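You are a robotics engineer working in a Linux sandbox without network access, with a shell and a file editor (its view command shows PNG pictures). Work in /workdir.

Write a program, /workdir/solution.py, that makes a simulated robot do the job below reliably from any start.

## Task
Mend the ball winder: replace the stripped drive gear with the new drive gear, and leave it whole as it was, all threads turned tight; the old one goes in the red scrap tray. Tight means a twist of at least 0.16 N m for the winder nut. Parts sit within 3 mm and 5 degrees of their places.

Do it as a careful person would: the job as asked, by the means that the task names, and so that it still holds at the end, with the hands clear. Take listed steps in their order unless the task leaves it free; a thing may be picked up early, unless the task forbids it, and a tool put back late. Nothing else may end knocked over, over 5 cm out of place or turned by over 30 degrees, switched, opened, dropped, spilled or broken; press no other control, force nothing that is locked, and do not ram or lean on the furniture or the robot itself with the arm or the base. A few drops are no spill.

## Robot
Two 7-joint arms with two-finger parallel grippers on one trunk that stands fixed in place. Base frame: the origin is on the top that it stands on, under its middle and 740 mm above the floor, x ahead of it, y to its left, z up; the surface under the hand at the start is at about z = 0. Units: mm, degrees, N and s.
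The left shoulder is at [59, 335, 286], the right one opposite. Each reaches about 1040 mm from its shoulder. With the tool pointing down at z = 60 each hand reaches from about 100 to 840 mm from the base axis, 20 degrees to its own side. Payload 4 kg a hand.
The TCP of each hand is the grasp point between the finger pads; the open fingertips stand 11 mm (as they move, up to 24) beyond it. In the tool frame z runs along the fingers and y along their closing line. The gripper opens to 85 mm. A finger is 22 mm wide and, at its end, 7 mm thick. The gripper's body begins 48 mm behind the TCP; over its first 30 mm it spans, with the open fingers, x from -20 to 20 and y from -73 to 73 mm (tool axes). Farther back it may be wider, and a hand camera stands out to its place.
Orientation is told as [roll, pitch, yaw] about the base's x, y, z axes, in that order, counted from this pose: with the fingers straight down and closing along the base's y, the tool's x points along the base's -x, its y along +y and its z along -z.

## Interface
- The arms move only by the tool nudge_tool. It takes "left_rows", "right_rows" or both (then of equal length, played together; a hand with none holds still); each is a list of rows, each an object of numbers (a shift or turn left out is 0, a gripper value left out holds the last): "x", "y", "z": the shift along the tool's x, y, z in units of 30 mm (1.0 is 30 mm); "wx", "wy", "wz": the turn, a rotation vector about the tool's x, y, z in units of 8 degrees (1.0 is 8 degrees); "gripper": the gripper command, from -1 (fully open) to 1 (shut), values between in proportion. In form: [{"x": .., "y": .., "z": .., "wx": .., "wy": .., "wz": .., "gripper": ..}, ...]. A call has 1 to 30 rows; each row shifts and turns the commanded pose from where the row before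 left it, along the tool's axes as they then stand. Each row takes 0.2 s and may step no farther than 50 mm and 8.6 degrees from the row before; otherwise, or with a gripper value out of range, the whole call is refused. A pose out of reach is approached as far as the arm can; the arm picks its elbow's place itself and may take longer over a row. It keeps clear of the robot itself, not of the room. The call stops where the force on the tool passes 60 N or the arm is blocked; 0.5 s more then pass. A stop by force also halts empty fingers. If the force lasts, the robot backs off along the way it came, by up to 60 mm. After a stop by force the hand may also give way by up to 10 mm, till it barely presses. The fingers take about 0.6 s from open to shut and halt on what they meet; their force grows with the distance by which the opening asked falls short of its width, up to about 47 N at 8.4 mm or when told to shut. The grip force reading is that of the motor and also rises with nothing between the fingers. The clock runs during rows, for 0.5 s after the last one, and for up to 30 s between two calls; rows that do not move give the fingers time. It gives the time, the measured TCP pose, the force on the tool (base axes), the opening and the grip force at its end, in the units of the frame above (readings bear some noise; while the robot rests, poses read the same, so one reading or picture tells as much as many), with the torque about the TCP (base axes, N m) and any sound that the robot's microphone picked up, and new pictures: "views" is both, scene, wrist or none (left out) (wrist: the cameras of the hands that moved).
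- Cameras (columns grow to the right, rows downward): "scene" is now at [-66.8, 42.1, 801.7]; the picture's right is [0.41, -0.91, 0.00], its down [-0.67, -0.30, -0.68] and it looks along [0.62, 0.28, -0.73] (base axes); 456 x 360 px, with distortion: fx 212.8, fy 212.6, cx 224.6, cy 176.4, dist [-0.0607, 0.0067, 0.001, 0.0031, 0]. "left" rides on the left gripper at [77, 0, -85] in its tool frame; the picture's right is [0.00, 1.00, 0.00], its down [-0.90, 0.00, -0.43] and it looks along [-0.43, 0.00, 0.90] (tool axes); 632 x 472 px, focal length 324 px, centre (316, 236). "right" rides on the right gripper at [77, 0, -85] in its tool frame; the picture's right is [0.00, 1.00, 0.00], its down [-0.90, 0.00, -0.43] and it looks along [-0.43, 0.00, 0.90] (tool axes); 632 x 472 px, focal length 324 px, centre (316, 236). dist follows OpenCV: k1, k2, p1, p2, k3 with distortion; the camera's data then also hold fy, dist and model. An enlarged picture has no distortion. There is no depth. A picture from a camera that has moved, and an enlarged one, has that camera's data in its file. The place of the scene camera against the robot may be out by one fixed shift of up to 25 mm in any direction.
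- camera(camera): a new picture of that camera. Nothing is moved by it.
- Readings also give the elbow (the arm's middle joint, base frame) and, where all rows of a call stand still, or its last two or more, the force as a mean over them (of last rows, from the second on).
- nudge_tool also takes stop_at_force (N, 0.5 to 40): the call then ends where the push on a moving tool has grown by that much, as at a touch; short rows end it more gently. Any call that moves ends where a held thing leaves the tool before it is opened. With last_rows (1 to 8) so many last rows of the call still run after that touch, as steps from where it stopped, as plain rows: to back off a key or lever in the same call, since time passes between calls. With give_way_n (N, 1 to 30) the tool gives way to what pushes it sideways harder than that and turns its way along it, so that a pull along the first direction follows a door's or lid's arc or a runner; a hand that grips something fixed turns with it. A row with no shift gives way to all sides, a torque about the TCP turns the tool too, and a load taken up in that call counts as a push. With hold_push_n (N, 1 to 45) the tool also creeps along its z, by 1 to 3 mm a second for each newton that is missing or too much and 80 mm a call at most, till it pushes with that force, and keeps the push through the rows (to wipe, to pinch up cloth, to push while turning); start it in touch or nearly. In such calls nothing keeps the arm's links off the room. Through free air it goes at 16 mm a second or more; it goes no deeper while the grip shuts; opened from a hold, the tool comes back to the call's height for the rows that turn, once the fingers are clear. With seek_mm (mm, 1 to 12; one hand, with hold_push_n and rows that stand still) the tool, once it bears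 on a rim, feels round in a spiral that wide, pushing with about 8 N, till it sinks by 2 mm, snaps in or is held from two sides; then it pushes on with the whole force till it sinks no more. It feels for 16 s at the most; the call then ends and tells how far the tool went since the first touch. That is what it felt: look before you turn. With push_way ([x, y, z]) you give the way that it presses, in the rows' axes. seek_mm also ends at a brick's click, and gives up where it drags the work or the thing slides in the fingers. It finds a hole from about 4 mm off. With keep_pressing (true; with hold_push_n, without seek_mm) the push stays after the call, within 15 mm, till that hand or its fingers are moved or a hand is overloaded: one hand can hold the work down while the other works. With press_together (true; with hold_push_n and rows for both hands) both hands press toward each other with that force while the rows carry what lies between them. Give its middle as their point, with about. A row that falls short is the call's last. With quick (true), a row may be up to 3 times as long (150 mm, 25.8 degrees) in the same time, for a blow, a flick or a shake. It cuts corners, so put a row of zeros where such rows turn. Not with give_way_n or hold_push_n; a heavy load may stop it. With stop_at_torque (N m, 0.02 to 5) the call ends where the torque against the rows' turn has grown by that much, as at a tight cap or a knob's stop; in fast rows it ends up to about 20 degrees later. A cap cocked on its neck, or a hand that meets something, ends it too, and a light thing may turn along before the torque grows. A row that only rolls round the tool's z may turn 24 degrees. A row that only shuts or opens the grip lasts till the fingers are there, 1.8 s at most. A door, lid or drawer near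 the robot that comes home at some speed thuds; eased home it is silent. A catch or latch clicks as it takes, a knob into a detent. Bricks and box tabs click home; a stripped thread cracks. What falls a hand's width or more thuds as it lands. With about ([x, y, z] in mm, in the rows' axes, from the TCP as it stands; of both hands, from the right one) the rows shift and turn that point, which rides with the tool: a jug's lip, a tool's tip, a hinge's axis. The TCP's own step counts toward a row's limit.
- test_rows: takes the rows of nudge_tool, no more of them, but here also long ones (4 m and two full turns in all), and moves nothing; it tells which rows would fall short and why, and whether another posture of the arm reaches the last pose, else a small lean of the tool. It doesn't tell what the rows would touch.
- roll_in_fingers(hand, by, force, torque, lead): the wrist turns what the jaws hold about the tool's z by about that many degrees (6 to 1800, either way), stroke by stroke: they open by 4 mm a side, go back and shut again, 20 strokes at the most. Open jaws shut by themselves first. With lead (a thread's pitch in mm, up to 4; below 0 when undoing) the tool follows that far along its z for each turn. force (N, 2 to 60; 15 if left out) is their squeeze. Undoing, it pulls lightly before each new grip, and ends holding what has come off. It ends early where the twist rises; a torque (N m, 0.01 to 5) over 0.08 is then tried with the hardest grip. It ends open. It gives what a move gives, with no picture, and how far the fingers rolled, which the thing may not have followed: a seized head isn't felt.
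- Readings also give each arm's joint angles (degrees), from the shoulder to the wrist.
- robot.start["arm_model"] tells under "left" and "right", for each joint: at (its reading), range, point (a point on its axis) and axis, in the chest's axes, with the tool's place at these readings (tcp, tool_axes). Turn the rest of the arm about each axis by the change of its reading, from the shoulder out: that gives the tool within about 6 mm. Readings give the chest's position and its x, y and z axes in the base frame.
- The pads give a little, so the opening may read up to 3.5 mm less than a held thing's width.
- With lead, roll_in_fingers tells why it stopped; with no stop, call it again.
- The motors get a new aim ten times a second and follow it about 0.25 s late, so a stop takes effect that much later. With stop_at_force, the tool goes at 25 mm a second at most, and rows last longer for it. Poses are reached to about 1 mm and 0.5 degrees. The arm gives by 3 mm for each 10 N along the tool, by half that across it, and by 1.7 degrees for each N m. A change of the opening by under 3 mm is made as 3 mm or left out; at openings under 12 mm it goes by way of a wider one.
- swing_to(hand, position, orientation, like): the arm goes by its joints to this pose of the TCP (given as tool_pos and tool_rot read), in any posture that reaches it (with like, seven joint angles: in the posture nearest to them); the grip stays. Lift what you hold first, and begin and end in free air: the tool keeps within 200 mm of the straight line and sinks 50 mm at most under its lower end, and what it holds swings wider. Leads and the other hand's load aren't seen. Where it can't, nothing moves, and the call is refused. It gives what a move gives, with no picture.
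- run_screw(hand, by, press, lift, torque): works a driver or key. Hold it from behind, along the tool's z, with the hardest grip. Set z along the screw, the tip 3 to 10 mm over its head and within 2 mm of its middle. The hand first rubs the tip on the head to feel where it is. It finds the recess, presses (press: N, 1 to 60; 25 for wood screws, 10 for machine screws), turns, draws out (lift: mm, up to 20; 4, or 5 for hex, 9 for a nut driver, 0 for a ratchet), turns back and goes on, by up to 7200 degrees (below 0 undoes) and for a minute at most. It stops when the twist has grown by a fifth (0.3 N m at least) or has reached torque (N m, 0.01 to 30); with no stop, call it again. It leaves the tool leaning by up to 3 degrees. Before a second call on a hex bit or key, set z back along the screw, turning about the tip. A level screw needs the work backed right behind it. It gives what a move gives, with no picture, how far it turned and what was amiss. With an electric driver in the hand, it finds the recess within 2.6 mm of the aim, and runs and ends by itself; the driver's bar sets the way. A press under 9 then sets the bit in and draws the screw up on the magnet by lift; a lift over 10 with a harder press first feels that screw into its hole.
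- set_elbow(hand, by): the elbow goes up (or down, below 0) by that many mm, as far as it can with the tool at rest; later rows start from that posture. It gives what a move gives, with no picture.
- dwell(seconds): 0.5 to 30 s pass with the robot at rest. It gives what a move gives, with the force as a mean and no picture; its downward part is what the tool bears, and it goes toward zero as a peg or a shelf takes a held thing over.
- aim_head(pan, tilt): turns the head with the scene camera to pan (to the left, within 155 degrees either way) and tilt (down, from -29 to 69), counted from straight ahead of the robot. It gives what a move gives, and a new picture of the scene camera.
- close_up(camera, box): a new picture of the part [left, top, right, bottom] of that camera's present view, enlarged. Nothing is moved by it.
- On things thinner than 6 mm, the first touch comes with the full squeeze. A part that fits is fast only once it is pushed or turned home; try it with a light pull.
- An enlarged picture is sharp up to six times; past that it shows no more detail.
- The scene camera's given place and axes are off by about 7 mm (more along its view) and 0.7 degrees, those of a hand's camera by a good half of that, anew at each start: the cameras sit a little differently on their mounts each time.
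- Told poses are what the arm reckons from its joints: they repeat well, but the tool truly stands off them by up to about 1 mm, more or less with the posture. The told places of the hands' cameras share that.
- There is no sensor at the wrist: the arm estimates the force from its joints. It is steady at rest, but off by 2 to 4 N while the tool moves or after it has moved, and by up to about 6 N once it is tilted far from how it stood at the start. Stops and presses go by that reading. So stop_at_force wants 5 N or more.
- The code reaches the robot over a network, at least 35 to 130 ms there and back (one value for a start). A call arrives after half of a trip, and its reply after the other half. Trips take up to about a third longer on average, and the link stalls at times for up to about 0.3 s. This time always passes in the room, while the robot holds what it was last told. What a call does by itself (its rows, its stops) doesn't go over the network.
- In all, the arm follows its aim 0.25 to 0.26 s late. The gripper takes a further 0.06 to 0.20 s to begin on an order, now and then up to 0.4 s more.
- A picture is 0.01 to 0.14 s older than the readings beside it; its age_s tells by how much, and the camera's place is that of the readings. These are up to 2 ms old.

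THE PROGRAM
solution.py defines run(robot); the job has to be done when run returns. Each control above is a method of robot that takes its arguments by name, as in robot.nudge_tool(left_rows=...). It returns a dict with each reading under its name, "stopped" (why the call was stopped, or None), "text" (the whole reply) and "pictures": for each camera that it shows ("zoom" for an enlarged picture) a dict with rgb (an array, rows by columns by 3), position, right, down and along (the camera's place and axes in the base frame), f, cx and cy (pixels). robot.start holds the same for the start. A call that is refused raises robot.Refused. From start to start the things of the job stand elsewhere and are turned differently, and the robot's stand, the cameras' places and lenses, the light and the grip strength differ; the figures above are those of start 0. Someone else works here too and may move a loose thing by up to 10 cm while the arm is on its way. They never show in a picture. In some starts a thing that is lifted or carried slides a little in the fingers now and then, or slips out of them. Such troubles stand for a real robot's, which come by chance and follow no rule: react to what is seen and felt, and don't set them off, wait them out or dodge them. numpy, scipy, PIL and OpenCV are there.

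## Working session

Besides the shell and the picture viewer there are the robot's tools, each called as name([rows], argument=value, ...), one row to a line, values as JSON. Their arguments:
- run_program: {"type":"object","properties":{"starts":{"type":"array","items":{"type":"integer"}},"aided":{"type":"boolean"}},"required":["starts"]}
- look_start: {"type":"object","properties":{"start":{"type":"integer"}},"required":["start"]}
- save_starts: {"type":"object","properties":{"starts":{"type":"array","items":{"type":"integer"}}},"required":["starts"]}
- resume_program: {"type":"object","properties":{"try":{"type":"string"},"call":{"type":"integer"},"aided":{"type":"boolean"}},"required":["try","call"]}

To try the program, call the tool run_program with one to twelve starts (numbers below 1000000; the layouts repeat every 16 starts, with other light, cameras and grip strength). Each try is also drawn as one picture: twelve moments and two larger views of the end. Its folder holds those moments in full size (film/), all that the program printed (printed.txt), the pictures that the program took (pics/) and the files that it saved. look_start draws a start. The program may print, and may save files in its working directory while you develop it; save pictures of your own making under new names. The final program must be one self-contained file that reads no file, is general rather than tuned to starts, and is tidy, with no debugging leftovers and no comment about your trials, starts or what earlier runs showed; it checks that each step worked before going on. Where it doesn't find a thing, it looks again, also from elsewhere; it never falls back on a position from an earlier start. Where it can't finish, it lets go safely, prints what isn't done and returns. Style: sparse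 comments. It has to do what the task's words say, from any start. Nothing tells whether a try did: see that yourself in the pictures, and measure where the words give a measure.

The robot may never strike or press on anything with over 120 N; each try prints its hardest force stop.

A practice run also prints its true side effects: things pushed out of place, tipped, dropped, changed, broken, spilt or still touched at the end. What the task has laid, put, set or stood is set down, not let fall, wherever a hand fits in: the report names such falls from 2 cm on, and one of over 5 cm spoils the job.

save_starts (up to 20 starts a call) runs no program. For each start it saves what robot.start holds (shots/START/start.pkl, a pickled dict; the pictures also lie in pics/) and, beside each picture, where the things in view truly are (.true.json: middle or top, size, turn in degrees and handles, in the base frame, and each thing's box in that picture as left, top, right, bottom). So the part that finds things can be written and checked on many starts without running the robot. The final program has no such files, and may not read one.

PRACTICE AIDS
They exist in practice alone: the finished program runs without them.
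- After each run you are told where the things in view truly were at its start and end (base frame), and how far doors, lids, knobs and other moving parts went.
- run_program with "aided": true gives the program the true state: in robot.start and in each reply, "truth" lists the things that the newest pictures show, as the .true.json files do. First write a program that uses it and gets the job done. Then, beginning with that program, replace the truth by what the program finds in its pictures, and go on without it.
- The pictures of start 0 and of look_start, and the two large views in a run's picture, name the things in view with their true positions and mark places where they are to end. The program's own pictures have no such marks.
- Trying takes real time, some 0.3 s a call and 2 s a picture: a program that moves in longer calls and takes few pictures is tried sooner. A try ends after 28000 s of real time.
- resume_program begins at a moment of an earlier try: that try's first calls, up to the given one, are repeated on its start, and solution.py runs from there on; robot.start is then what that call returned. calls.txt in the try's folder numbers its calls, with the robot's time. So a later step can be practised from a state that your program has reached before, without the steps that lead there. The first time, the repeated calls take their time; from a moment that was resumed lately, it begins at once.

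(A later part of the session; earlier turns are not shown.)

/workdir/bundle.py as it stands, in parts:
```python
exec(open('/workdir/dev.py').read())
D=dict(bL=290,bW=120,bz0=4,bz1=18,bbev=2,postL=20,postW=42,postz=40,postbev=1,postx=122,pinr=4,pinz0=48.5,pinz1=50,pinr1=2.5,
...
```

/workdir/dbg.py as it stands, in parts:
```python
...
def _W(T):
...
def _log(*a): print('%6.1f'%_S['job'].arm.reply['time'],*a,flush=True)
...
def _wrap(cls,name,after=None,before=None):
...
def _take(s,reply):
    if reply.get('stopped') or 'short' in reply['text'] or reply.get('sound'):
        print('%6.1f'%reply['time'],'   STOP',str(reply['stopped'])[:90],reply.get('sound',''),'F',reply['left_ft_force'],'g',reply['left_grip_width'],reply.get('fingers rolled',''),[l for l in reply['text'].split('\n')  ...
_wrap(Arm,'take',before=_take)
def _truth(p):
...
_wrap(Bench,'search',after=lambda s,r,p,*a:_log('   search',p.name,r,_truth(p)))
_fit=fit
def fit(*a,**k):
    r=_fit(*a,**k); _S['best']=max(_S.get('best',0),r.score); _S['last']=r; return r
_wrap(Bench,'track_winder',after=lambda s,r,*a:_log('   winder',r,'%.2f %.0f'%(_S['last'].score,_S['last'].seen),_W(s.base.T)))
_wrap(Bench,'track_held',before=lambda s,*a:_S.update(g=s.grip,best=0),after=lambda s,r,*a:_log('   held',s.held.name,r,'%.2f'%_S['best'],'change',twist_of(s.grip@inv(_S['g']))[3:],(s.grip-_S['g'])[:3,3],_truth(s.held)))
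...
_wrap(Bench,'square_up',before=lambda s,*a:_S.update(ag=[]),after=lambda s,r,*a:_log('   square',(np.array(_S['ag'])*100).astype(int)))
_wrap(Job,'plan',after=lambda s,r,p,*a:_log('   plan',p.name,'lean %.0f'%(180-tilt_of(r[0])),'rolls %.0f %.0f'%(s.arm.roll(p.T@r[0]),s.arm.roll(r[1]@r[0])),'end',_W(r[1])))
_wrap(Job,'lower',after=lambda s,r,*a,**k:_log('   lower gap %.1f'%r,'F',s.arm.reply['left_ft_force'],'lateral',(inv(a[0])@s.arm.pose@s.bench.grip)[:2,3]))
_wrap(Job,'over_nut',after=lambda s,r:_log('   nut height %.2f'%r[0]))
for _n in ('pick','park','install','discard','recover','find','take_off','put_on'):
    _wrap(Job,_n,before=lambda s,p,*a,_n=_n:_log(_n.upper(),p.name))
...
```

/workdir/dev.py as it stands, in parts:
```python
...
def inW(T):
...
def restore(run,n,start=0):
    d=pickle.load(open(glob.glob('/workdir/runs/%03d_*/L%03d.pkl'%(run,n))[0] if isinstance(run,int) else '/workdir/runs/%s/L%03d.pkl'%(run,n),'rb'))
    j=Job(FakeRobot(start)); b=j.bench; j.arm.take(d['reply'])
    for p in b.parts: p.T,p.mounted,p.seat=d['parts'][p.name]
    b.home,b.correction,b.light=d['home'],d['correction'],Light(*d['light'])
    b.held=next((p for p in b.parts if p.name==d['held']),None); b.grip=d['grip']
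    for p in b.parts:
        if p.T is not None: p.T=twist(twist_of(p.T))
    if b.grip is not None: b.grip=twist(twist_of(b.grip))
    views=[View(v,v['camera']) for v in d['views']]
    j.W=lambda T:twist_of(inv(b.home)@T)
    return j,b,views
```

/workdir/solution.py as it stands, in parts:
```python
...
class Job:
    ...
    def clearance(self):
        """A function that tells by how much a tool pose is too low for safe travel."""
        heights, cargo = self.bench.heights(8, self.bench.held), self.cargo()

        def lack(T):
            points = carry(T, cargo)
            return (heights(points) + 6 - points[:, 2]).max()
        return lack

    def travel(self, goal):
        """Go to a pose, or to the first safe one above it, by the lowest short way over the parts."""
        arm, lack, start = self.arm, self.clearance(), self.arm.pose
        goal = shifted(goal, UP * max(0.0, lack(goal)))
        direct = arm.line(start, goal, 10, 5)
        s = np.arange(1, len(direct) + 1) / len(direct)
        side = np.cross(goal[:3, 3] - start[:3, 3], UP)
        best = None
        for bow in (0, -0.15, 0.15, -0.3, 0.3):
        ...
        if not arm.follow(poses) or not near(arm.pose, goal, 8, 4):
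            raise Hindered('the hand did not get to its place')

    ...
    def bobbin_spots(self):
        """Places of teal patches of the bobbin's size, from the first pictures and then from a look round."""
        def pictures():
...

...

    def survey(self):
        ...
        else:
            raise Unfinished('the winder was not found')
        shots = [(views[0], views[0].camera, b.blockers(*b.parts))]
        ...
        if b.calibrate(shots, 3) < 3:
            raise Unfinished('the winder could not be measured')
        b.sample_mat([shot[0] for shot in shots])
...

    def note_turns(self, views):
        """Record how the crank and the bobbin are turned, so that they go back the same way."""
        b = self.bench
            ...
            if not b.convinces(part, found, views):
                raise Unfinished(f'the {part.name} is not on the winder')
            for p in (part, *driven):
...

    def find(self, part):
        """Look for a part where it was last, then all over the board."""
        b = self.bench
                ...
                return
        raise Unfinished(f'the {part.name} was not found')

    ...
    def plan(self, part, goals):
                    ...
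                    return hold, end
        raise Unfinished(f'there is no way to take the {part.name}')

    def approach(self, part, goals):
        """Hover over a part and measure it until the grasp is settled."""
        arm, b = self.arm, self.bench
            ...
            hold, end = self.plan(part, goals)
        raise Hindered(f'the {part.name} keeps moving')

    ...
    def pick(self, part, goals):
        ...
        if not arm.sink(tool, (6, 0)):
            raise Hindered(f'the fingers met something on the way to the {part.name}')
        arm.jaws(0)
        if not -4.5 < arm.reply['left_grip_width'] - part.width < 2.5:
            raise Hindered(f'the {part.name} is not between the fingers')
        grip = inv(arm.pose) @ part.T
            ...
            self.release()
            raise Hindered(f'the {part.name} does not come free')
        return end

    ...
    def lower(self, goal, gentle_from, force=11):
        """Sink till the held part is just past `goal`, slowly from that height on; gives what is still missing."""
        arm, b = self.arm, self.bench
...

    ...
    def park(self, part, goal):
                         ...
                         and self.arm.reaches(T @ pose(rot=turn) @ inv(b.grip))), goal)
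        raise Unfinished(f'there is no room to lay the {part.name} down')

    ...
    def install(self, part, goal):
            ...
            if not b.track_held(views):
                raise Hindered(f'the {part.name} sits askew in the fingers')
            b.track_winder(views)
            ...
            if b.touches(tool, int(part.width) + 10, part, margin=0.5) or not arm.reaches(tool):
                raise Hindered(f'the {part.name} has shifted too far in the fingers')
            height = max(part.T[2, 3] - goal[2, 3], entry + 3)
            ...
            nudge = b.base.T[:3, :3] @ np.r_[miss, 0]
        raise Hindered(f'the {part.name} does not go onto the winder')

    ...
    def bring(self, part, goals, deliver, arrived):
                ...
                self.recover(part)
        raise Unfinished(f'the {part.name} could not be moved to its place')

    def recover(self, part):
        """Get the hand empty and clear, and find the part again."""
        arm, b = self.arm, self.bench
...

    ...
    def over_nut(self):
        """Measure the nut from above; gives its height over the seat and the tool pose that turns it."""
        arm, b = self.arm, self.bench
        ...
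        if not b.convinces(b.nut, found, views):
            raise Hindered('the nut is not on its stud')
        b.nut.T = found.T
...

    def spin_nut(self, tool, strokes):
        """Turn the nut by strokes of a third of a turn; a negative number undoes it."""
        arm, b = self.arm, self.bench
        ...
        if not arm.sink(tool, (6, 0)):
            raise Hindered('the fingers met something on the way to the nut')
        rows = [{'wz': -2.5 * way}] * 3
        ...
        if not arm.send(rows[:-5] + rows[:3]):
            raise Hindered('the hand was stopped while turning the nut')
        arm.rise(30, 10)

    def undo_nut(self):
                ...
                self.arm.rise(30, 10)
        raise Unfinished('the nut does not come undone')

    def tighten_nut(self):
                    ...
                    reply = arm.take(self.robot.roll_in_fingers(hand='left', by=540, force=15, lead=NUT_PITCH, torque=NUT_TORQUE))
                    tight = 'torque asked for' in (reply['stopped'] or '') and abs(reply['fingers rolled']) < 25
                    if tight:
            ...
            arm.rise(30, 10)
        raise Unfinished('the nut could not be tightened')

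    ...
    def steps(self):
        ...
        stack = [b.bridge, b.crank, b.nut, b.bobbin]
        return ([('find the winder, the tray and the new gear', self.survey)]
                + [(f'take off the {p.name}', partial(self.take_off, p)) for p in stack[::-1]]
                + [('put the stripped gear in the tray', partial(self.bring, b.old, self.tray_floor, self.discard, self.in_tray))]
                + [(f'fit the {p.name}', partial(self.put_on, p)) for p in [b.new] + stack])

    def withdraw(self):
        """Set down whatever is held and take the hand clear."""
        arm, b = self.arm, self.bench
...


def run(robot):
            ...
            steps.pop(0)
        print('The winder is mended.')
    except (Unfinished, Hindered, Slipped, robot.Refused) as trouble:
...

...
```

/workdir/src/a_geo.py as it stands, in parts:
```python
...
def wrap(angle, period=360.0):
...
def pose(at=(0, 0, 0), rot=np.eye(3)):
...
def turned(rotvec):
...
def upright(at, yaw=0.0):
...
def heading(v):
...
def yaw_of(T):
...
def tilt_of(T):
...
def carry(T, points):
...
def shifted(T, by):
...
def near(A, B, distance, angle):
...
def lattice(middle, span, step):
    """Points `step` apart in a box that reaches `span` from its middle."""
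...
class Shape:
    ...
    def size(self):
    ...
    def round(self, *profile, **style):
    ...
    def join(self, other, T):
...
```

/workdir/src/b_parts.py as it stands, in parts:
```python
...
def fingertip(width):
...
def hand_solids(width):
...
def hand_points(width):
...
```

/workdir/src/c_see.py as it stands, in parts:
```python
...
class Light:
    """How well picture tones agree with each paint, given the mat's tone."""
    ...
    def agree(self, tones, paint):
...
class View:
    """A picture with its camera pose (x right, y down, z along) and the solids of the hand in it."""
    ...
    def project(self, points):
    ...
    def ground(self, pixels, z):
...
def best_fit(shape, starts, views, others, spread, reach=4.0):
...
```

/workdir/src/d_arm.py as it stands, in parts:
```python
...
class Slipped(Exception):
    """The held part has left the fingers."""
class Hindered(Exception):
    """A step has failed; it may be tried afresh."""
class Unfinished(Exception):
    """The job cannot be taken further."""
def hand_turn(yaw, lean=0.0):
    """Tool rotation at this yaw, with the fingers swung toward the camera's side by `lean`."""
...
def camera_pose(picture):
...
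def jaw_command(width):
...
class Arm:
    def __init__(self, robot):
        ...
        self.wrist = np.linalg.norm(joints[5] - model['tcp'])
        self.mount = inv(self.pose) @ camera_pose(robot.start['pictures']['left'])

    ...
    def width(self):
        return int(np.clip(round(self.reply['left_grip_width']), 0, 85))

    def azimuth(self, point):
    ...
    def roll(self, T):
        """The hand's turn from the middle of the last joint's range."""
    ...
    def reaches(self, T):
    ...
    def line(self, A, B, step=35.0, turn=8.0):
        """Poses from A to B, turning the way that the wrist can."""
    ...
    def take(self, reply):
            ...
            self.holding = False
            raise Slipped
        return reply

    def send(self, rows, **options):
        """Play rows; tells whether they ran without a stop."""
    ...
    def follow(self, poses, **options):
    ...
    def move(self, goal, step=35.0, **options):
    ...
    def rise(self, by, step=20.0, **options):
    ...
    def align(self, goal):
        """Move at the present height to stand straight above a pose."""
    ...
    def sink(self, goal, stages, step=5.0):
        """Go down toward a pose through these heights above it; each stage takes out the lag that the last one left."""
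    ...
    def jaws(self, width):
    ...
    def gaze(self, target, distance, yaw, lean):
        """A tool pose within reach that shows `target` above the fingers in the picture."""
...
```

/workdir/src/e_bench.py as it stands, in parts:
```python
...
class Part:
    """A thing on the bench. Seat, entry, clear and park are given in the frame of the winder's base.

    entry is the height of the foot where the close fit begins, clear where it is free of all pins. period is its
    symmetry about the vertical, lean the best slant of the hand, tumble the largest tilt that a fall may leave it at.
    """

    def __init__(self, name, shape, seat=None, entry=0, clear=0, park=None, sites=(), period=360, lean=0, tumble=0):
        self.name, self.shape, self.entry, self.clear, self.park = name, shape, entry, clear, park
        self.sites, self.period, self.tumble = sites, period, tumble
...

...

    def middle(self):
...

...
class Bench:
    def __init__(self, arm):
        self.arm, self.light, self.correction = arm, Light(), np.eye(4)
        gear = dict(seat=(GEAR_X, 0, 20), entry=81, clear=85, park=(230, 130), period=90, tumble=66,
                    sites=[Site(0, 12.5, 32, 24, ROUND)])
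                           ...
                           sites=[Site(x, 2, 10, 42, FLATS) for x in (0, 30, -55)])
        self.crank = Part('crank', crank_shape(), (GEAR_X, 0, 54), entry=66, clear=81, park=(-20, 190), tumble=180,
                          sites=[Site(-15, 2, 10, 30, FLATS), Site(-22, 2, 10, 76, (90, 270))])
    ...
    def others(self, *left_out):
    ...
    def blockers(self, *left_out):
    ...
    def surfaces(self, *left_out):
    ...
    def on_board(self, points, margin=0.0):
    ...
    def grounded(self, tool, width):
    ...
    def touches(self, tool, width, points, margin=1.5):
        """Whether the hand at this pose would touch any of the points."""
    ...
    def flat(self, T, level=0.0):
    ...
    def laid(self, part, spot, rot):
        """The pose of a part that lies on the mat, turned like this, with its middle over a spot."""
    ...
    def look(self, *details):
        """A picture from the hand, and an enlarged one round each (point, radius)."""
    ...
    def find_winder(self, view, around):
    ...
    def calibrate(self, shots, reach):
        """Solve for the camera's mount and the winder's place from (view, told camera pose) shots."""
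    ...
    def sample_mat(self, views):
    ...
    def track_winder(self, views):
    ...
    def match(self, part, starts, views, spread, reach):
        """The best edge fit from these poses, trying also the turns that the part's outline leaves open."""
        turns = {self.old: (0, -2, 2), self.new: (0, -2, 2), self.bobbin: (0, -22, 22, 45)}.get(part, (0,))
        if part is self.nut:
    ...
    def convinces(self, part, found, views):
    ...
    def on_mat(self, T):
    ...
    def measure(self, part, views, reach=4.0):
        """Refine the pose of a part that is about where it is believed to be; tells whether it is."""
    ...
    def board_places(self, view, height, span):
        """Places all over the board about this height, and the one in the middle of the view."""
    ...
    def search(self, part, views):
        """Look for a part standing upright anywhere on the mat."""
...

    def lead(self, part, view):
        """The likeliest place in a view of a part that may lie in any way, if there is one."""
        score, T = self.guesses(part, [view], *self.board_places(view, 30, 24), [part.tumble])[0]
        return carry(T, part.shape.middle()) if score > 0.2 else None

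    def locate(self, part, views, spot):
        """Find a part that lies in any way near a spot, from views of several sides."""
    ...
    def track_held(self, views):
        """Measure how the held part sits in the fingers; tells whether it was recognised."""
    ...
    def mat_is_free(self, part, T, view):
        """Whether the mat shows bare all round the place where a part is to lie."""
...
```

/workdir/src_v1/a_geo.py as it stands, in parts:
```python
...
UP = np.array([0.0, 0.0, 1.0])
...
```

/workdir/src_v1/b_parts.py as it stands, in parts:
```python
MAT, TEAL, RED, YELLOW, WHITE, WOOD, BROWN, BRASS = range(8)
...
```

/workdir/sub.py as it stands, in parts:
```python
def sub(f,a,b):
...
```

View /tmp/m.png

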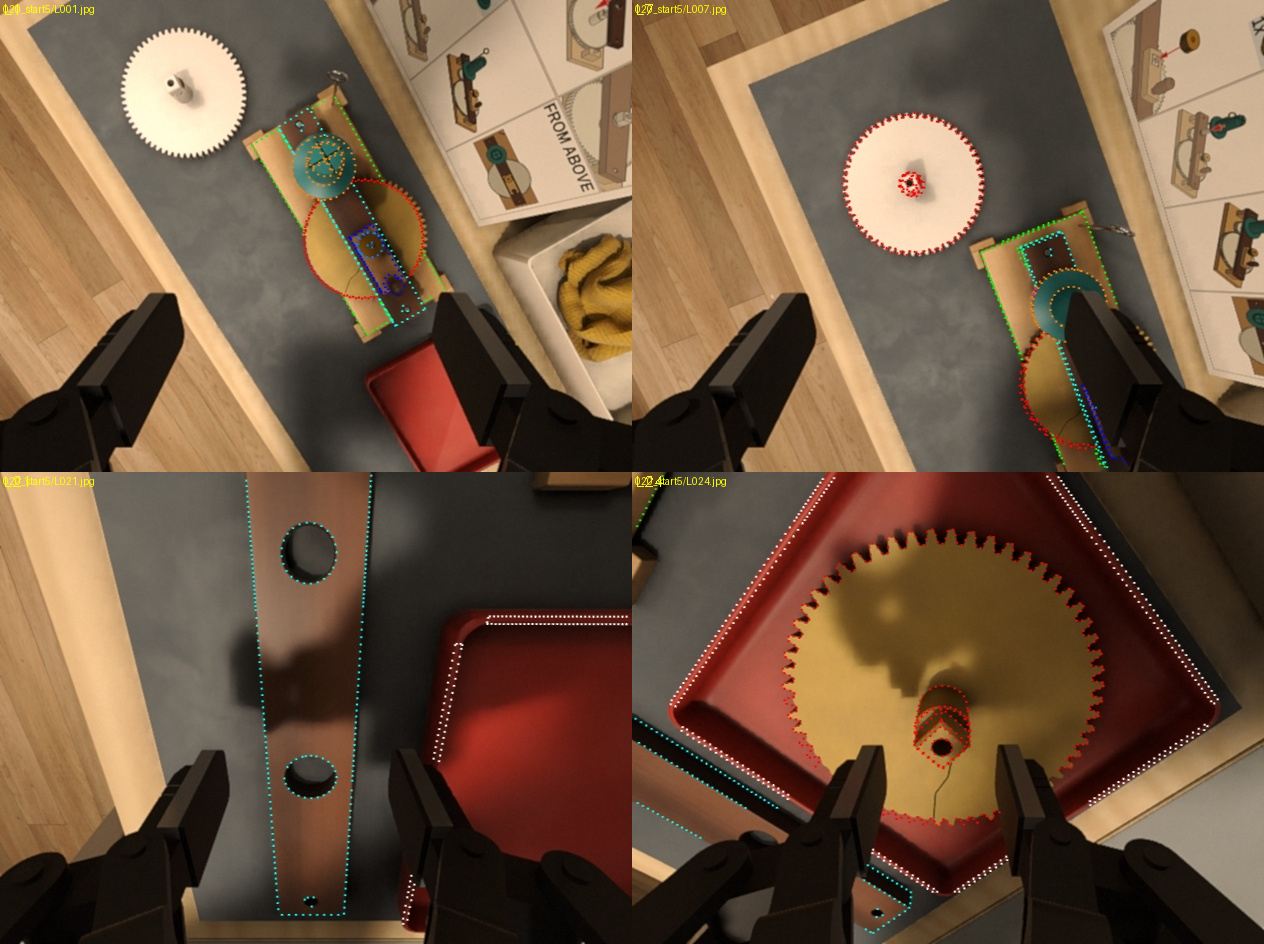

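```bash
cd /workdir && cat > src/f_job.py <<'EOF'


# ---------------------------------------------------------------- the job

NUT_LOOSE = 6.4
NUT_PITCH = 1.0
NUT_TORQUE = 0.3
LYING = 35
HEADROOM = 8.0
NUDGES = ((0, 0), (-1, 0), (1, 0), (0, 1), (0, -1), (-2, 0), (2, 0), (1.5, 1.5), (-1.5, -1.5), (1.5, -1.5), (-1.5, 1.5))


def spun(T, angle):
    return T @ upright((0, 0, 0), angle)


def quarter_nearest(T, other):
    return spun(T, 90 * round(yaw_of(inv(T) @ other) / 90))


class Job:
    def __init__(self, robot):
        self.robot, self.arm = robot, Arm(robot)
        self.bench = Bench(self.arm)

    # ---- getting about

    def clearance(self):
        """A function that tells by how much a tool pose is too low for safe travel."""
        b = self.bench
        heights, cargo = b.heights(8, b.held), hand_points(self.arm.width)
        if b.held:
            cargo = np.r_[cargo, carry(b.grip, b.held.points(1500))]

        def lack(T):
            points = carry(T, cargo)
            return (heights(points) + HEADROOM - points[:, 2]).max()
        return lack

    def travel(self, goal):
        """Go to a pose, or to the first safe one above it, by the lowest short way over the parts."""
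        arm, lack, start = self.arm, self.clearance(), self.arm.pose
        goal = shifted(goal, UP * max(0.0, lack(goal)))
        direct = arm.line(start, goal, 10, 5)
        s = np.arange(1, len(direct) + 1) / len(direct)
        side = np.cross(goal[:3, 3] - start[:3, 3], UP)
        best = None
        for bow in (0, -0.15, 0.15, -0.3, 0.3):
            path = [shifted(T, side * bow * np.sin(np.pi * t)) for T, t in zip(direct, s)]
            need = np.array([lack(T) for T in path])
            for first in np.unique(np.linspace(max(0.0, min(lack(start), need[0])), max(0.0, need.max()), 9)):
                last = max(0.0, ((need - first * (1 - s)) / s).max())
                way = [shifted(T, UP * (first + (last - first) * t)) for T, t in zip(path, s)]
                cost = first + last + 1.5 * abs(bow) ** 1.5 * np.linalg.norm(side) + 20 * max(0.0, 8 - min(map(arm.slack, way)))
                if best is None or cost < best[0]:
                    best = cost, first, last, way
        _, first, last, way = best
        step = 25 if self.bench.held else 40
        poses = arm.line(start, shifted(start, UP * first), step) + [shifted(start, UP * first)] if first > 1 else []
        for T, following in zip(way, way[1:]):
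            if not near(poses[-1] if poses else start, following, step, 8.3):
                poses.append(T)
        poses += way[-1:]
        if last > 1:
            poses += way[-1:] + arm.line(way[-1], goal, step)
        if not arm.follow(poses) or not near(arm.pose, goal, 8, 4):
            raise Hindered('the hand did not get to its place')

    def watch(self, point, distance, yaw=None, lean=15, details=()):
        arm = self.arm
        tool = arm.gaze(point, distance, arm.azimuth(point) - 180 if yaw is None else yaw, lean)
        if tool is None:
            return []
        self.travel(tool)
        if not arm.holding and arm.width < 80:
            arm.jaws(85)
        return self.bench.look(*details)

    # ---- finding things

    def bobbin_spots(self):
        """Places of teal patches of the bobbin's size, from the first pictures and then from a look round."""
        def pictures():
            yield from (self.robot.start['pictures'][name] for name in ('left', 'scene', 'right'))
            for pan in (30, -20, 80):
                yield self.robot.aim_head(pan=pan, tilt=45)['pictures']['scene']

        for picture in pictures():
            view = View(picture, camera_pose(picture))
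            _, _, stats, middles = cv2.connectedComponentsWithStats((self.bench.light.agree(view.tones, TEAL) > 0.8).astype(np.uint8))
            spots = view.ground(middles[1:], 100.0)
            areas = stats[1:, cv2.CC_STAT_AREA] * (view.project(spots)[1] / view.f) ** 2
            yield from (spots[k] for k in np.argsort(np.abs(np.log(areas / 3500)))[:2] if 700 < areas[k] < 12000)

    def survey(self):
        arm, b = self.arm, self.bench
        arm.jaws(85)
        for spot in self.bobbin_spots():
            above = arm.gaze(spot - UP * 50, 400, arm.azimuth(spot) - 180, 20)
            if above is not None and arm.follow(arm.line(arm.pose, above) + [above]):
                views = b.look()
                if b.find_winder(views[0], spot):
                    break
        else:
            raise Unfinished('the winder was not found')
        shots = [(views[0], arm.pose @ arm.mount)]
        b.calibrate(shots, 5)
        b.sample_mat(views)
        for turn, lean in ((90, -25), (270, 35), (180, 20)):
            views = self.watch(carry(b.home, (0, 0, 45)), 280, yaw_of(b.home) - turn, lean)
            if views:
                shots.append((views[0], arm.pose @ arm.mount))
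                b.calibrate(shots, 10)
        if b.calibrate(shots, 3) < 3:
            raise Unfinished('the winder could not be measured')
        b.sample_mat([view for view, _ in shots])
        self.note_turns([view for view, _ in shots[1:]])
        self.find(b.tray)
        self.find(b.new)

    def note_turns(self, views):
        """Record how the crank and the bobbin are turned, so that they go back the same way."""
        b = self.bench
        for part, driven in ((b.crank, (b.old, b.new, b.nut)), (b.bobbin, (b.pinion,))):
            starts = [spun(part.T, yaw) for yaw in range(0, part.period, 10)]
            found = best_fit(part.shape, starts, views, b.blockers(part), (0.4, 0.4, 0.5, 1, 1, 8), 5)
            if not b.convinces(part, found, views):
                raise Unfinished(f'the {part.name} is not on the winder')
            for p in (part, *driven):
                p.seat = upright(p.seat[:3, 3], wrap(yaw_of(inv(b.base.T) @ found.T), part.period))
                if p.mounted:
                    p.T = b.base.T @ p.seat

    def examine(self, part, spot):
        """Look at a spot from three sides for a part that may lie in any way."""
        b, views = self.bench, []
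        spot = np.r_[spot[:2], b.home[2, 3] + 35]
        for yaw, lean in ((None, 15), (yaw_of(b.home) - 90, -25), (yaw_of(b.home) - 180, 45)):
            views += self.watch(spot, 300, yaw, lean, [(spot, 60 + part.shape.size().max() / 2)])[1:]
        if len(views) < 2:
            return False
        b.track_winder(views)
        return b.locate(part, views, spot)

    def find(self, part):
        """Look for a part where it was last, then all over the board."""
        b = self.bench
        if part.T is not None and self.examine(part, part.middle()):
            return
        for turn in (0, 60):
            for x in sorted((-230, 0, 230), key=lambda x: abs(x - part.park[0])):
                point = carry(b.home, (x, 70, 0))
                views = self.watch(point, 380, self.arm.azimuth(point) - 180 + turn)
                if views and (b.search(part, views) or any(self.examine(part, spot) for spot in b.leads(part, views[0]))):
                    return
        raise Unfinished(f'the {part.name} was not found')

    def confirm(self, part, views):
        if not (views and self.bench.measure(part, views)):
            self.find(part)

    def details(self, part):
        b = self.bench
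        close = {b.new: (40, 30), b.nut: (8, 32), b.bobbin: (70, 32), b.crank: (10, 40), b.pinion: (45, 32)}
        return [(carry(part.T, UP * close[part][0]), close[part][1])] if part in close else []

    # ---- planning a grasp

    def strain(self, tool):
        """How awkward a tool pose is for the arm."""
        arm = self.arm
        slant = 180 - tilt_of(tool)
        if slant > 68 or abs(tool[2, 1]) > 0.65 or not arm.reaches(tool):
            return np.inf
        slack = arm.slack(shifted(tool, UP * 75))
        return np.inf if slack < 10 else abs(arm.roll(tool)) / 50 + max(0, 40 - slack) / 10 + max(0, slant - 42) / 4 + 8 * abs(tool[2, 1])

    def has_access(self, part, T, hold):
        """Whether the open hand can come straight down to a hold on a part at T."""
        b, tool = self.bench, T @ hold.T
        if b.grounded(tool, hold.opening):
            return False
        points = np.r_[b.surfaces(part), carry(T, part.shape.skin[:, :3])]
        return not any(b.touches(shifted(tool, UP * up), hold.opening, points) for up in (0, 12, 25, 40, 60))

    def ends(self, part, hold, goal):
        """A part that lies may also be set down leaning, to drop upright, or on its side if it is upside down."""
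        yield 0, goal
        tilt = tilt_of(part.T)
        for angle in ((12, -12, 22, -22) if tilt > LYING else ()) + ((90, -90) if tilt > 125 else ()):
            rot = turned((goal @ hold.T)[:3, 1] * angle) @ goal[:3, :3]
            yield abs(angle) / 3, self.bench.laid(part, carry(goal, part.shape.middle()), rot)

    def plan(self, part, goals):
        """The easiest hold, with the pose in which it leaves the part."""
        holds = [(hold.cost + self.strain(part.T @ hold.T), hold) for hold in part.holds]
        holds = [(cost, hold) for cost, hold in holds if cost < np.inf]
        reachable = lru_cache(None)(partial(self.has_access, part, part.T))
        for poses in islice(goals(part), 10):
            ways = [(cost + extra + self.strain(end @ hold.T), hold, end)
                    for cost, hold in holds for goal in poses for extra, end in self.ends(part, hold, goal)]
            ways = (way for way in sorted(ways, key=lambda way: way[0]) if way[0] < np.inf and reachable(way[1]))
            for _, hold, end in islice(ways, 120):
                if self.has_access(part, end, hold):
                    return hold, end
        raise Hindered(f'there is no way to take the {part.name}')

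    def free_places(self, part, rots=None):
        """Lists of poses on the mat with room for a part, the nearest to its usual place first."""
        b = self.bench
        heights, points, taken = b.heights(20, part), part.points(200), []
        if rots is None:
            rots = [spun(b.home, yaw)[:3, :3] for yaw in range(0, 360, 30 if tilt_of(part.T) > LYING else part.period)]
        for spot in sorted(lattice((0, 150, 0), (380, 60, 0), 10), key=lambda spot: np.linalg.norm(spot[:2] - part.park)):
            if all(np.linalg.norm(spot - other) > 25 for other in taken):
                poses = [b.laid(part, carry(b.home, spot), rot) for rot in rots]
                poses = [T for T in poses if b.on_board(carry(T, points), 3).all() and heights(carry(T, points)).max() < b.home[2, 3] + 1]
                if poses:
                    taken.append(spot)
                    yield poses

    def tray_places(self, part):
        yield [spun(self.bench.flat(self.bench.tray.T, 4), yaw) for yaw in range(0, 360, 45)]

    def seat(self, part):
        b = self.bench
        seat = b.base.T @ part.seat
        if part in b.drivers:
            return spun(seat, wrap(yaw_of(b.drivers[part].T) - yaw_of(seat), 90))
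        return shifted(seat, UP * NUT_LOOSE) if part is b.nut else seat

    def seat_places(self, part):
        yield [spun(self.seat(part), yaw) for yaw in range(0, 360, part.period)]

    # ---- taking and putting

    def approach(self, part, goals):
        """Hover over a part and measure it until the grasp is settled."""
        b = self.bench
        hold, end = self.plan(part, goals)
        for _ in range(6):
            believed, tool = part.T, part.T @ hold.T
            self.travel(shifted(tool, UP * 40))
            if abs(self.arm.width - hold.opening) > 2:
                self.arm.jaws(hold.opening)
            views = b.look(*self.details(part))
            seen = b.measure(part, views)
            if seen and near(part.T, believed, 6, 2.5):
                return hold, end
            if not (seen or b.search(part, views)):
                self.find(part)
            hold, end = self.plan(part, goals)
            if seen and near(part.T @ hold.T, tool, 8, 9):
                return hold, end
        raise Hindered(f'the {part.name} keeps moving')

    def lift(self):
        return self.arm.rise(max(12.0, self.clearance()(self.arm.pose) + 1), 5, stop_at_force=16)

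    def pick(self, part, goals):
        arm, b = self.arm, self.bench
        hold, end = self.approach(part, goals)
        tool = part.T @ hold.T
        hold.cost += 3
        if not arm.sink(tool, (6, 0)):
            raise Hindered(f'the fingers met something on the way to the {part.name}')
        arm.jaws(0)
        if not -4.5 < arm.reply['left_grip_width'] - hold.width < 2.5:
            raise Hindered(f'the {part.name} is not between the fingers')
        grip = inv(arm.pose) @ part.T
        b.held, b.grip, arm.holding = part, shifted(grip, (0, -carry(grip, hold.point)[1], 0)), True
        part.mounted = False
        if not self.lift():
            arm.move(tool, 3, stop_at_force=12)
            self.release()
            raise Hindered(f'the {part.name} does not come free')
        hold.cost -= 3
        return end

    def release(self):
        arm, b = self.arm, self.bench
        if b.held:
            b.held.T = arm.pose @ b.grip
        b.held = None
        arm.jaws(min(85, arm.width + 16))
        top = shifted(arm.pose, UP * 42)
        arm.follow(arm.line(arm.pose, top, 11) + [top])

    def hover(self, goal, height):
        self.travel(shifted(goal, UP * height) @ inv(self.bench.grip))

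    def lower(self, goal, gentle_from, force=11):
        """Sink till the held part is just past `goal`, slowly from that height on; gives what is still missing."""
        arm, b = self.arm, self.bench
        tool = goal @ inv(b.grip)
        slow, start = shifted(tool, UP * min(gentle_from, arm.pose[2, 3] - tool[2, 3])), arm.pose
        poses = arm.line(start, slow, 3.5) if start[2, 3] > slow[2, 3] + 0.5 else []
        free = arm.follow(poses + arm.line(slow, shifted(tool, -UP), 1.4), stop_at_force=force)
        gap = arm.pose[2, 3] - tool[2, 3]
        if not free:
            arm.rise(1.0)
        return gap

    def another_place(self, part, rot, avoid=None):
        b = self.bench
        for (T,) in self.free_places(part, [rot]):
            if (avoid is None or not near(T, avoid, 30, 1)) and self.strain(T @ inv(b.grip)) < np.inf:
                return T
        raise Unfinished(f'there is no room to lay the {part.name} down')

    def park(self, part, goal):
        b = self.bench
        for attempt in range(5):
            self.hover(goal, 14)
            views = b.look()
            doubt = 3 if b.track_held(views) and not attempt else 12
            if b.mat_is_free(part, goal, views[0]) or attempt == 4:
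                self.arm.align(goal @ inv(b.grip))
                if self.lower(goal, doubt + 1) < doubt:
                    self.release()
                    part.T = b.flat(part.T) if tilt_of(goal) < LYING else part.T
                    return
            self.arm.rise(60)
            views = b.look()
            for other in b.others(part):
                if not other.mounted and not b.measure(other, views):
                    b.search(other, views)
            goal = self.another_place(part, goal[:3, :3], goal)
        raise Unfinished(f'the {part.name} cannot be laid down')

    def discard(self, part, goal):
        b = self.bench
        for _ in range(4):
            self.hover(goal, 26)
            views = b.look()
            b.track_held(views)
            seen = b.measure(b.tray, views, 6)
            if not seen:
                self.find(b.tray)
            before, goal = goal, pose(b.flat(b.tray.T, 4)[:3, 3], goal[:3, :3])
            if seen and near(before, goal, 10, 1):
                self.arm.align(goal @ inv(b.grip))
                if self.lower(goal, 4) < 3:
                    self.release()
                    part.T = b.flat(part.T, 4)
                    return
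                self.arm.rise(25)
        raise Hindered(f'the {part.name} does not go into the tray')

    def install(self, part, goal):
        arm, b = self.arm, self.bench
        entry = part.entry - (goal[2, 3] - b.base.T[2, 3])
        self.hover(goal, entry + 10)
        nudges = list(NUDGES)
        for _ in range(len(NUDGES) + 6):
            part.T = arm.pose @ b.grip
            views = b.look(*self.details(part))
            if not b.track_held(views):
                raise Hindered(f'the {part.name} sits askew in the fingers')
            b.track_winder(views)
            goal = quarter_nearest(self.seat(part), part.T if part is b.new else goal)
            tool = goal @ inv(b.grip)
            if b.touches(tool, arm.width + 10, b.surfaces(part), 0.5) or not arm.reaches(tool):
                raise Hindered(f'the {part.name} has shifted too far in the fingers')
            height = max(part.T[2, 3] - goal[2, 3], entry + 3)
            if not near(shifted(tool, UP * (arm.pose[2, 3] - tool[2, 3])), arm.pose, 4, 2.5):
                self.hover(goal, height)
                continue
            goal = shifted(goal, turned(UP * heading(tool[:3, 1])) @ np.r_[nudges.pop(0)[::-1], 0])
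            if arm.sink(goal @ inv(b.grip), (entry + 5.5, entry + 2), 4):
                gap = self.lower(shifted(goal, UP * (entry - 4)), 10) + entry - 4
                if gap < entry - 3:
                    gap = self.lower(goal, 3, 14)
                if gap < 1.6:
                    self.release()
                    part.T, part.mounted = goal, True
                    return
            arm.rise(max(5.0, tool[2, 3] + entry + 10 - arm.pose[2, 3]), 4)
            if not nudges:
                break
        raise Hindered(f'the {part.name} does not go onto the winder')

    def seated(self, part):
        seat, loose = self.seat(part), part is self.bench.nut
        turn = abs(wrap(yaw_of(part.T) - yaw_of(seat), part.period))
        return np.linalg.norm(part.T[:3, 3] - seat[:3, 3]) < 2.2 and tilt_of(part.T) < (8 if loose else 3.8) and (loose or turn < 4)

    def parked(self, part):
        return self.bench.on_mat(part.T)

    def in_tray(self, part):
        x, y, z = (inv(self.bench.tray.T) @ part.T)[:3, 3]
        return max(abs(x), abs(y)) < 16 and z < 7 and tilt_of(part.T) < 4

    def recover(self, part):
        """Get the hand empty and clear, and find the part again."""
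        arm, b = self.arm, self.bench
        if arm.holding and self.lift():
            self.park(part, self.another_place(part, b.flat(arm.pose @ b.grip)[:3, :3]))
            self.confirm(part, b.look(*self.details(part)))
        else:
            self.release()
            part.mounted = False
            self.find(part)

    def bring(self, part, attempt, arrived):
        """Repeat an attempt to move a part until it is seen where it belongs; one that has toppled is stood up first."""
        upset = False
        for _ in range(10):
            try:
                if upset:
                    self.recover(part)
                upset, lying = False, tilt_of(part.T) > LYING
                if lying:
                    self.park(part, self.pick(part, self.free_places))
                else:
                    attempt()
                self.confirm(part, self.bench.look(*self.details(part)))
                if arrived(part):
                    return
            except (Slipped, Hindered) as trouble:
                print(f'{part.name}: {trouble}; trying again')
                upset = True
        raise Unfinished(f'the {part.name} could not be moved to its place')

    # ---- the nut

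    def over_nut(self):
        """Measure the nut from above; gives its height over the seat and the tool pose that turns it."""
        b, site = self.bench, self.bench.nut.sites[0]
        rot, reach = hand_turn(yaw_of(b.crank.T) + 180), site.low + fingertip(site.width)
        self.travel(pose(b.nut.T[:3, 3] + UP * (reach + 36), rot))
        views = b.look(*self.details(b.nut))
        b.track_winder(views)
        seat = b.base.T @ b.nut.seat
        found = b.match(b.nut, [shifted(seat, UP * up) for up in (0, 3, NUT_LOOSE)], views, (0.3, 0.3, 4, 0.7, 0.7, 1), 3)
        if not b.convinces(b.nut, found, views):
            raise Hindered('the nut is not on its stud')
        b.nut.T = found.T
        return found.T[2, 3] - seat[2, 3], pose((*seat[:2, 3], found.T[2, 3] + reach), rot)

    def reach_nut(self, tool):
        self.arm.jaws(self.bench.nut.sites[0].width + 9)
        if not self.arm.sink(tool, (6, 0)):
            raise Hindered('the fingers met something on the way to the nut')

    def spin_nut(self, tool, strokes):
        """Turn the nut by strokes of a third of a turn; a negative number undoes it."""
        way, width = float(np.sign(strokes)), self.bench.nut.sites[0].width
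        self.reach_nut(tool)
        rows = [{'wz': -2.5 * way}] * 3
        for k in range(abs(strokes)):
            rows += [jaw_command(0 if way < 0 and k == 0 else width - 6)]
            rows += [{'wz': 3 * way, 'z': way * NUT_PITCH / 450}] * 5 + [jaw_command(width + 9)] + [{'wz': -3 * way}] * 5
        if not self.arm.send(rows[:-5] + rows[:3]):
            raise Hindered('the hand was stopped while turning the nut')
        self.arm.rise(30, 10)

    def undo_nut(self):
        for attempt in range(5):
            height, tool = self.over_nut()
            if attempt and height > NUT_LOOSE - 0.8:
                return
            self.spin_nut(tool, -int(np.ceil((NUT_LOOSE - np.clip(height, 0, NUT_LOOSE)) * 3 / NUT_PITCH + 2.5)))
        raise Hindered('the nut does not come undone')

    def tighten_nut(self):
        tight = False
        for _ in range(7):
            height, tool = self.over_nut()
            if height > 1.2:
                self.spin_nut(tool, int((height - 0.3) * 3 / NUT_PITCH))
            elif tight:
                return
            else:
                self.reach_nut(tool)
                tight = any(self.wrench() for _ in range(4))
                self.arm.rise(30, 10)
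        raise Hindered('the nut does not go tight')

    def wrench(self):
        """Roll the nut on; tells whether it stood firm against the full torque."""
        reply = self.arm.take(self.robot.roll_in_fingers(hand='left', by=540, force=15, lead=NUT_PITCH, torque=NUT_TORQUE))
        return 'torque asked for' in (reply['stopped'] or '') and abs(reply['fingers rolled']) < 25

    # ---- all of it

    def take_off(self, part):
        def attempt():
            if part is self.bench.nut and part.mounted:
                self.undo_nut()
            self.park(part, self.pick(part, self.free_places))
        self.bring(part, attempt, self.parked)

    def scrap(self):
        part = self.bench.old
        self.bring(part, lambda: self.discard(part, self.pick(part, self.tray_places)), self.in_tray)

    def put_on(self, part):
        b = self.bench

        def attempt():
            if part in b.drivers and not part.mounted:
                driver = b.drivers[part]
                details = self.details(driver)
                views = self.watch(details[0][0], 220, lean=30, details=details)
                if views:
                    b.measure(driver, views)
            self.install(part, self.pick(part, self.seat_places))
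        self.bring(part, attempt, self.seated)

    def fasten(self):
        nut = self.bench.nut
        for _ in range(3):
            if not nut.mounted:
                self.put_on(nut)
            try:
                return self.tighten_nut()
            except Hindered as trouble:
                print(f'{nut.name}: {trouble}; trying again')
                self.recover(nut)
        raise Unfinished('the nut could not be tightened')

    def check_tray(self):
        b = self.bench
        views = self.watch(b.tray.middle(), 320)
        self.confirm(b.tray, views)
        self.confirm(b.old, views)
        if not self.in_tray(b.old):
            self.scrap()

    def steps(self):
        b = self.bench
        return ([('find the winder, the tray and the new gear', self.survey)]
                + [(f'take off the {p.name}', partial(self.take_off, p)) for p in (b.bobbin, b.nut, b.crank, b.bridge)]
                + [('put the stripped gear in the tray', self.scrap)]
                + [(f'fit the {p.name}', partial(self.put_on, p)) for p in (b.new, b.bridge, b.crank)]
                + [('fit and tighten the nut', self.fasten), ('fit the bobbin', partial(self.put_on, b.bobbin)),
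                   ('check the tray', self.check_tray)])

    def withdraw(self):
        """Set down whatever is held and take the hand clear."""
        arm, b = self.arm, self.bench
        if arm.holding:
            arm.rise(b.home[2, 3] - 5 - carry(arm.pose @ b.grip, b.held.points())[:, 2].min(), 2.5, stop_at_force=10)
        self.release()
        if arm.pose[2, 3] < 230:
            arm.rise(230 - arm.pose[2, 3])


def run(robot):
    job = Job(robot)
    steps = job.steps()
    try:
        while steps:
            steps[0][1]()
            steps.pop(0)
        print('The winder is mended.')
    except (Unfinished, Hindered, Slipped, robot.Refused) as trouble:
        print(f'Stopped: {trouble}. Not done: {"; ".join(name for name, _ in steps)}.')
    try:
        job.withdraw()
    except Slipped:
        job.withdraw()
EOF
python3 - <<'EOF'
exec(open('/workdir/sub.py').read())
sub('d_arm.py',"raise Slipped\n","raise Slipped('it slipped out of the fingers')\n")
sub('e_bench.py',"""Seat, entry, clear and park are given in the frame of the winder's base.

    entry is the height of the foot where the close fit begins, clear where it is free of all pins. period is its
    symmetry about the vertical, lean the best slant of the hand, tumble the largest tilt that a fall may leave it at.""",
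"""Seat, entry and park are given in the frame of the winder's base.

    entry is the height of the foot where the close fit begins, period its symmetry about the vertical,
    lean the best slant of the hand, tumble the largest tilt that a fall may leave it at.""")
sub('e_bench.py',"entry=0, clear=0, park","entry=0, park")
sub('e_bench.py',"self.entry, self.clear, self.park = name, shape, entry, clear, park","self.entry, self.park = name, shape, entry, park")
s=open('/workdir/src/e_bench.py').read()
s=s.replace(' clear=85,','').replace(' clear=81,','')
open('/workdir/src/e_bench.py','w').write(s)
sub('e_bench.py',"self.bobbin: (0, -22, 22, 45)}.get(part, (0,))","self.bobbin: (0, -22, 22, 45), self.pinion: range(-45, 45, 9)}.get(part, (0,))")
sub('e_bench.py','''    def lead(self, part, view):
        """The likeliest place in a view of a part that may lie in any way, if there is one."""
        score, T = self.guesses(part, [view], *self.board_places(view, 30, 24), [part.tumble])[0]
        return carry(T, part.shape.middle()) if score > 0.2 else None''','''    def leads(self, part, view):
        """The likeliest place in a view, if any, of a part that may lie in any way."""
        guesses = self.guesses(part, [view], *self.board_places(view, 30, 24), [part.tumble])
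        return [carry(T, part.shape.middle()) for score, T in guesses[:1] if score > 0.2]''')
sub('/workdir/dev.py',"views=[View(v,v['camera']) for v in d['views']]","views=[View(v,v['camera'],hand_solids(j.arm.width)[:-1]@inv(j.arm.pose)) for v in d['views']]")
sub('/workdir/dbg.py',"_log('   winder',r,","_log('   winder',")
sub('/workdir/dbg.py',"'lean %.0f'%(180-tilt_of(r[0])),'rolls %.0f %.0f'%(s.arm.roll(p.T@r[0]),s.arm.roll(r[1]@r[0]))","'lean %.0f w %.0f'%(180-tilt_of(r[0].T),r[0].width),'slants %.0f %.0f'%(180-tilt_of(p.T@r[0].T),180-tilt_of(r[1]@r[0].T)),'rolls %.0f %.0f'%(s.arm.roll(p.T@r[0].T),s.arm.roll(r[1]@r[0].T))")
sub('/workdir/dbg.py',"'find','take_off','put_on'):","'find','take_off','put_on','examine'):")
sub('/workdir/dbg.py',"_fit=fit\n","_wrap(Bench,'locate',after=lambda s,r,p,*a:_log('   locate',p.name,r,p.T is not None and _W(p.T),'mounted',p.mounted,_truth(p)))\n_wrap(Bench,'leads',after=lambda s,r,p,*a:_log('   leads',p.name,[carry(inv(s.home),x) for x in r]))\n_fit=fit\n")
EOF
./build.sh dbg
cat > /tmp/t1.py <<'EOF'
exec(open('/workdir/dev.py').read())
import time
# find_winder on the first looks
for run,st in (('018_start0',0),('019_start0',0),('019_start5',5),('020_start0',0),('020_start5',5)):
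    try: j,b,v=restore(run,1,st)
    except Exception as e: print(run,e); continue
    b.light=Light()
    for p in b.parts: p.T=None
    spot=next(j.bobbin_spots()); t=time.time()
    print(run,b.find_winder(v[0],spot),inW(b.home),'%.1fs'%(time.time()-t))
for n,name in ((6,'tray'),(7,'new')):
  for run,st in (('020_start0',0),('020_start5',5)):
    j,b,v=restore(run,n,st); p=getattr(b,name); t=time.time()
    print(run,name,b.search(p,v),p.T is not None and j.W(p.T),'%.1fs'%(time.time()-t))
    t=time.time(); print('   leads',[carry(inv(b.home),x) for x in b.leads(p,v[0])],'%.1fs'%(time.time()-t))
for n,name,goals in ((8,'bobbin','free_places'),(13,'nut','free_places'),(16,'crank','free_places'),(19,'bridge','free_places'),(22,'old','tray_places'),(26,'new','seat_places'),(29,'bridge','seat_places'),(32,'crank','seat_places'),(36,'nut','seat_places'),(45,'bobbin','seat_places')):
    j,b,v=restore('020_start5',n,5); p=getattr(b,name); t=time.time()
    h,e=j.plan(p,getattr(j,goals))
    print(name,'lean %.0f'%(180-tilt_of(h.T)),'rolls %.0f %.0f'%(j.arm.roll(p.T@h.T),j.arm.roll(e@h.T)),j.W(e),'%.1fs'%(time.time()-t))
EOF
python3 /tmp/t1.py
```

```text
1703 solution.py
018_start0 True [ 3.72 -1.81  4.4   0.    0.   -0.21] 1.4s
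019_start0 True [ 4.94 -3.69  4.65  0.    0.   -0.16] 1.4s
019_start5 True [ 4.76 -0.96 21.31  0.    0.    0.22] 1.3s
020_start0 True [ 4.74 -3.61  4.5   0.    0.   -0.21] 1.3s
020_start5 True [ 4.76 -0.96 21.31  0.    0.    0.22] 1.3s
020_start0 tray True [-289.37    0.19    0.48   -0.04   -0.     -0.  ] 0.4s
   leads [array([-288. ,    1.5,    6. ])] 0.4s
020_start5 tray True [-289.85    0.82    0.52   -0.01   -0.02    0.01] 0.4s
   leads [array([-288. ,    1.5,   12. ])] 0.4s
020_start0 new True [246.79 -35.25   0.76   0.01  -0.01 -36.56] 0.5s
   leads [array([246. , -28.5,  36. ])] 0.9s
020_start5 new True [239.04 100.36   1.    -0.04  -0.02 -52.83] 0.5s
   leads [array([240. ,  97.5,  30. ])] 1.0s
bobbin lean 25 rolls 1 -11 [100. 150.   0.   0.   0.   0.] 0.2s
nut lean 0 rolls 6 -3 [-40. 120.   0.   0.   0.   0.] 0.1s
crank lean 0 rolls 37 19 [  2. 190.   0.   0.   0.   0.] 0.1s
bridge lean 0 rolls 35 36 [-230.  150.    0.    0.    0.    0.] 0.1s
old lean 0 rolls -9 11 [-289.85    0.82    4.      0.      0.      0.01] 0.2s
new lean 35 rolls -16 7 [-30.62   0.08  20.02  -0.05  -0.04   0.25] 0.1s
bridge lean 0 rolls 37 34 [-0.71  0.09 39.99 -0.01 -0.01 -0.11] 0.0s
crank lean 0 rolls 20 37 [-30.76   0.08  53.89   0.     0.03   0.13] 0.0s
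nut lean 0 rolls -4 6 [-30.43   0.02  73.26   0.01  -0.03   0.21] 0.1s
bobbin lean 25 rolls -11 1 [69.96  0.06 53.96  0.03 -0.01 -0.14] 0.1s
```

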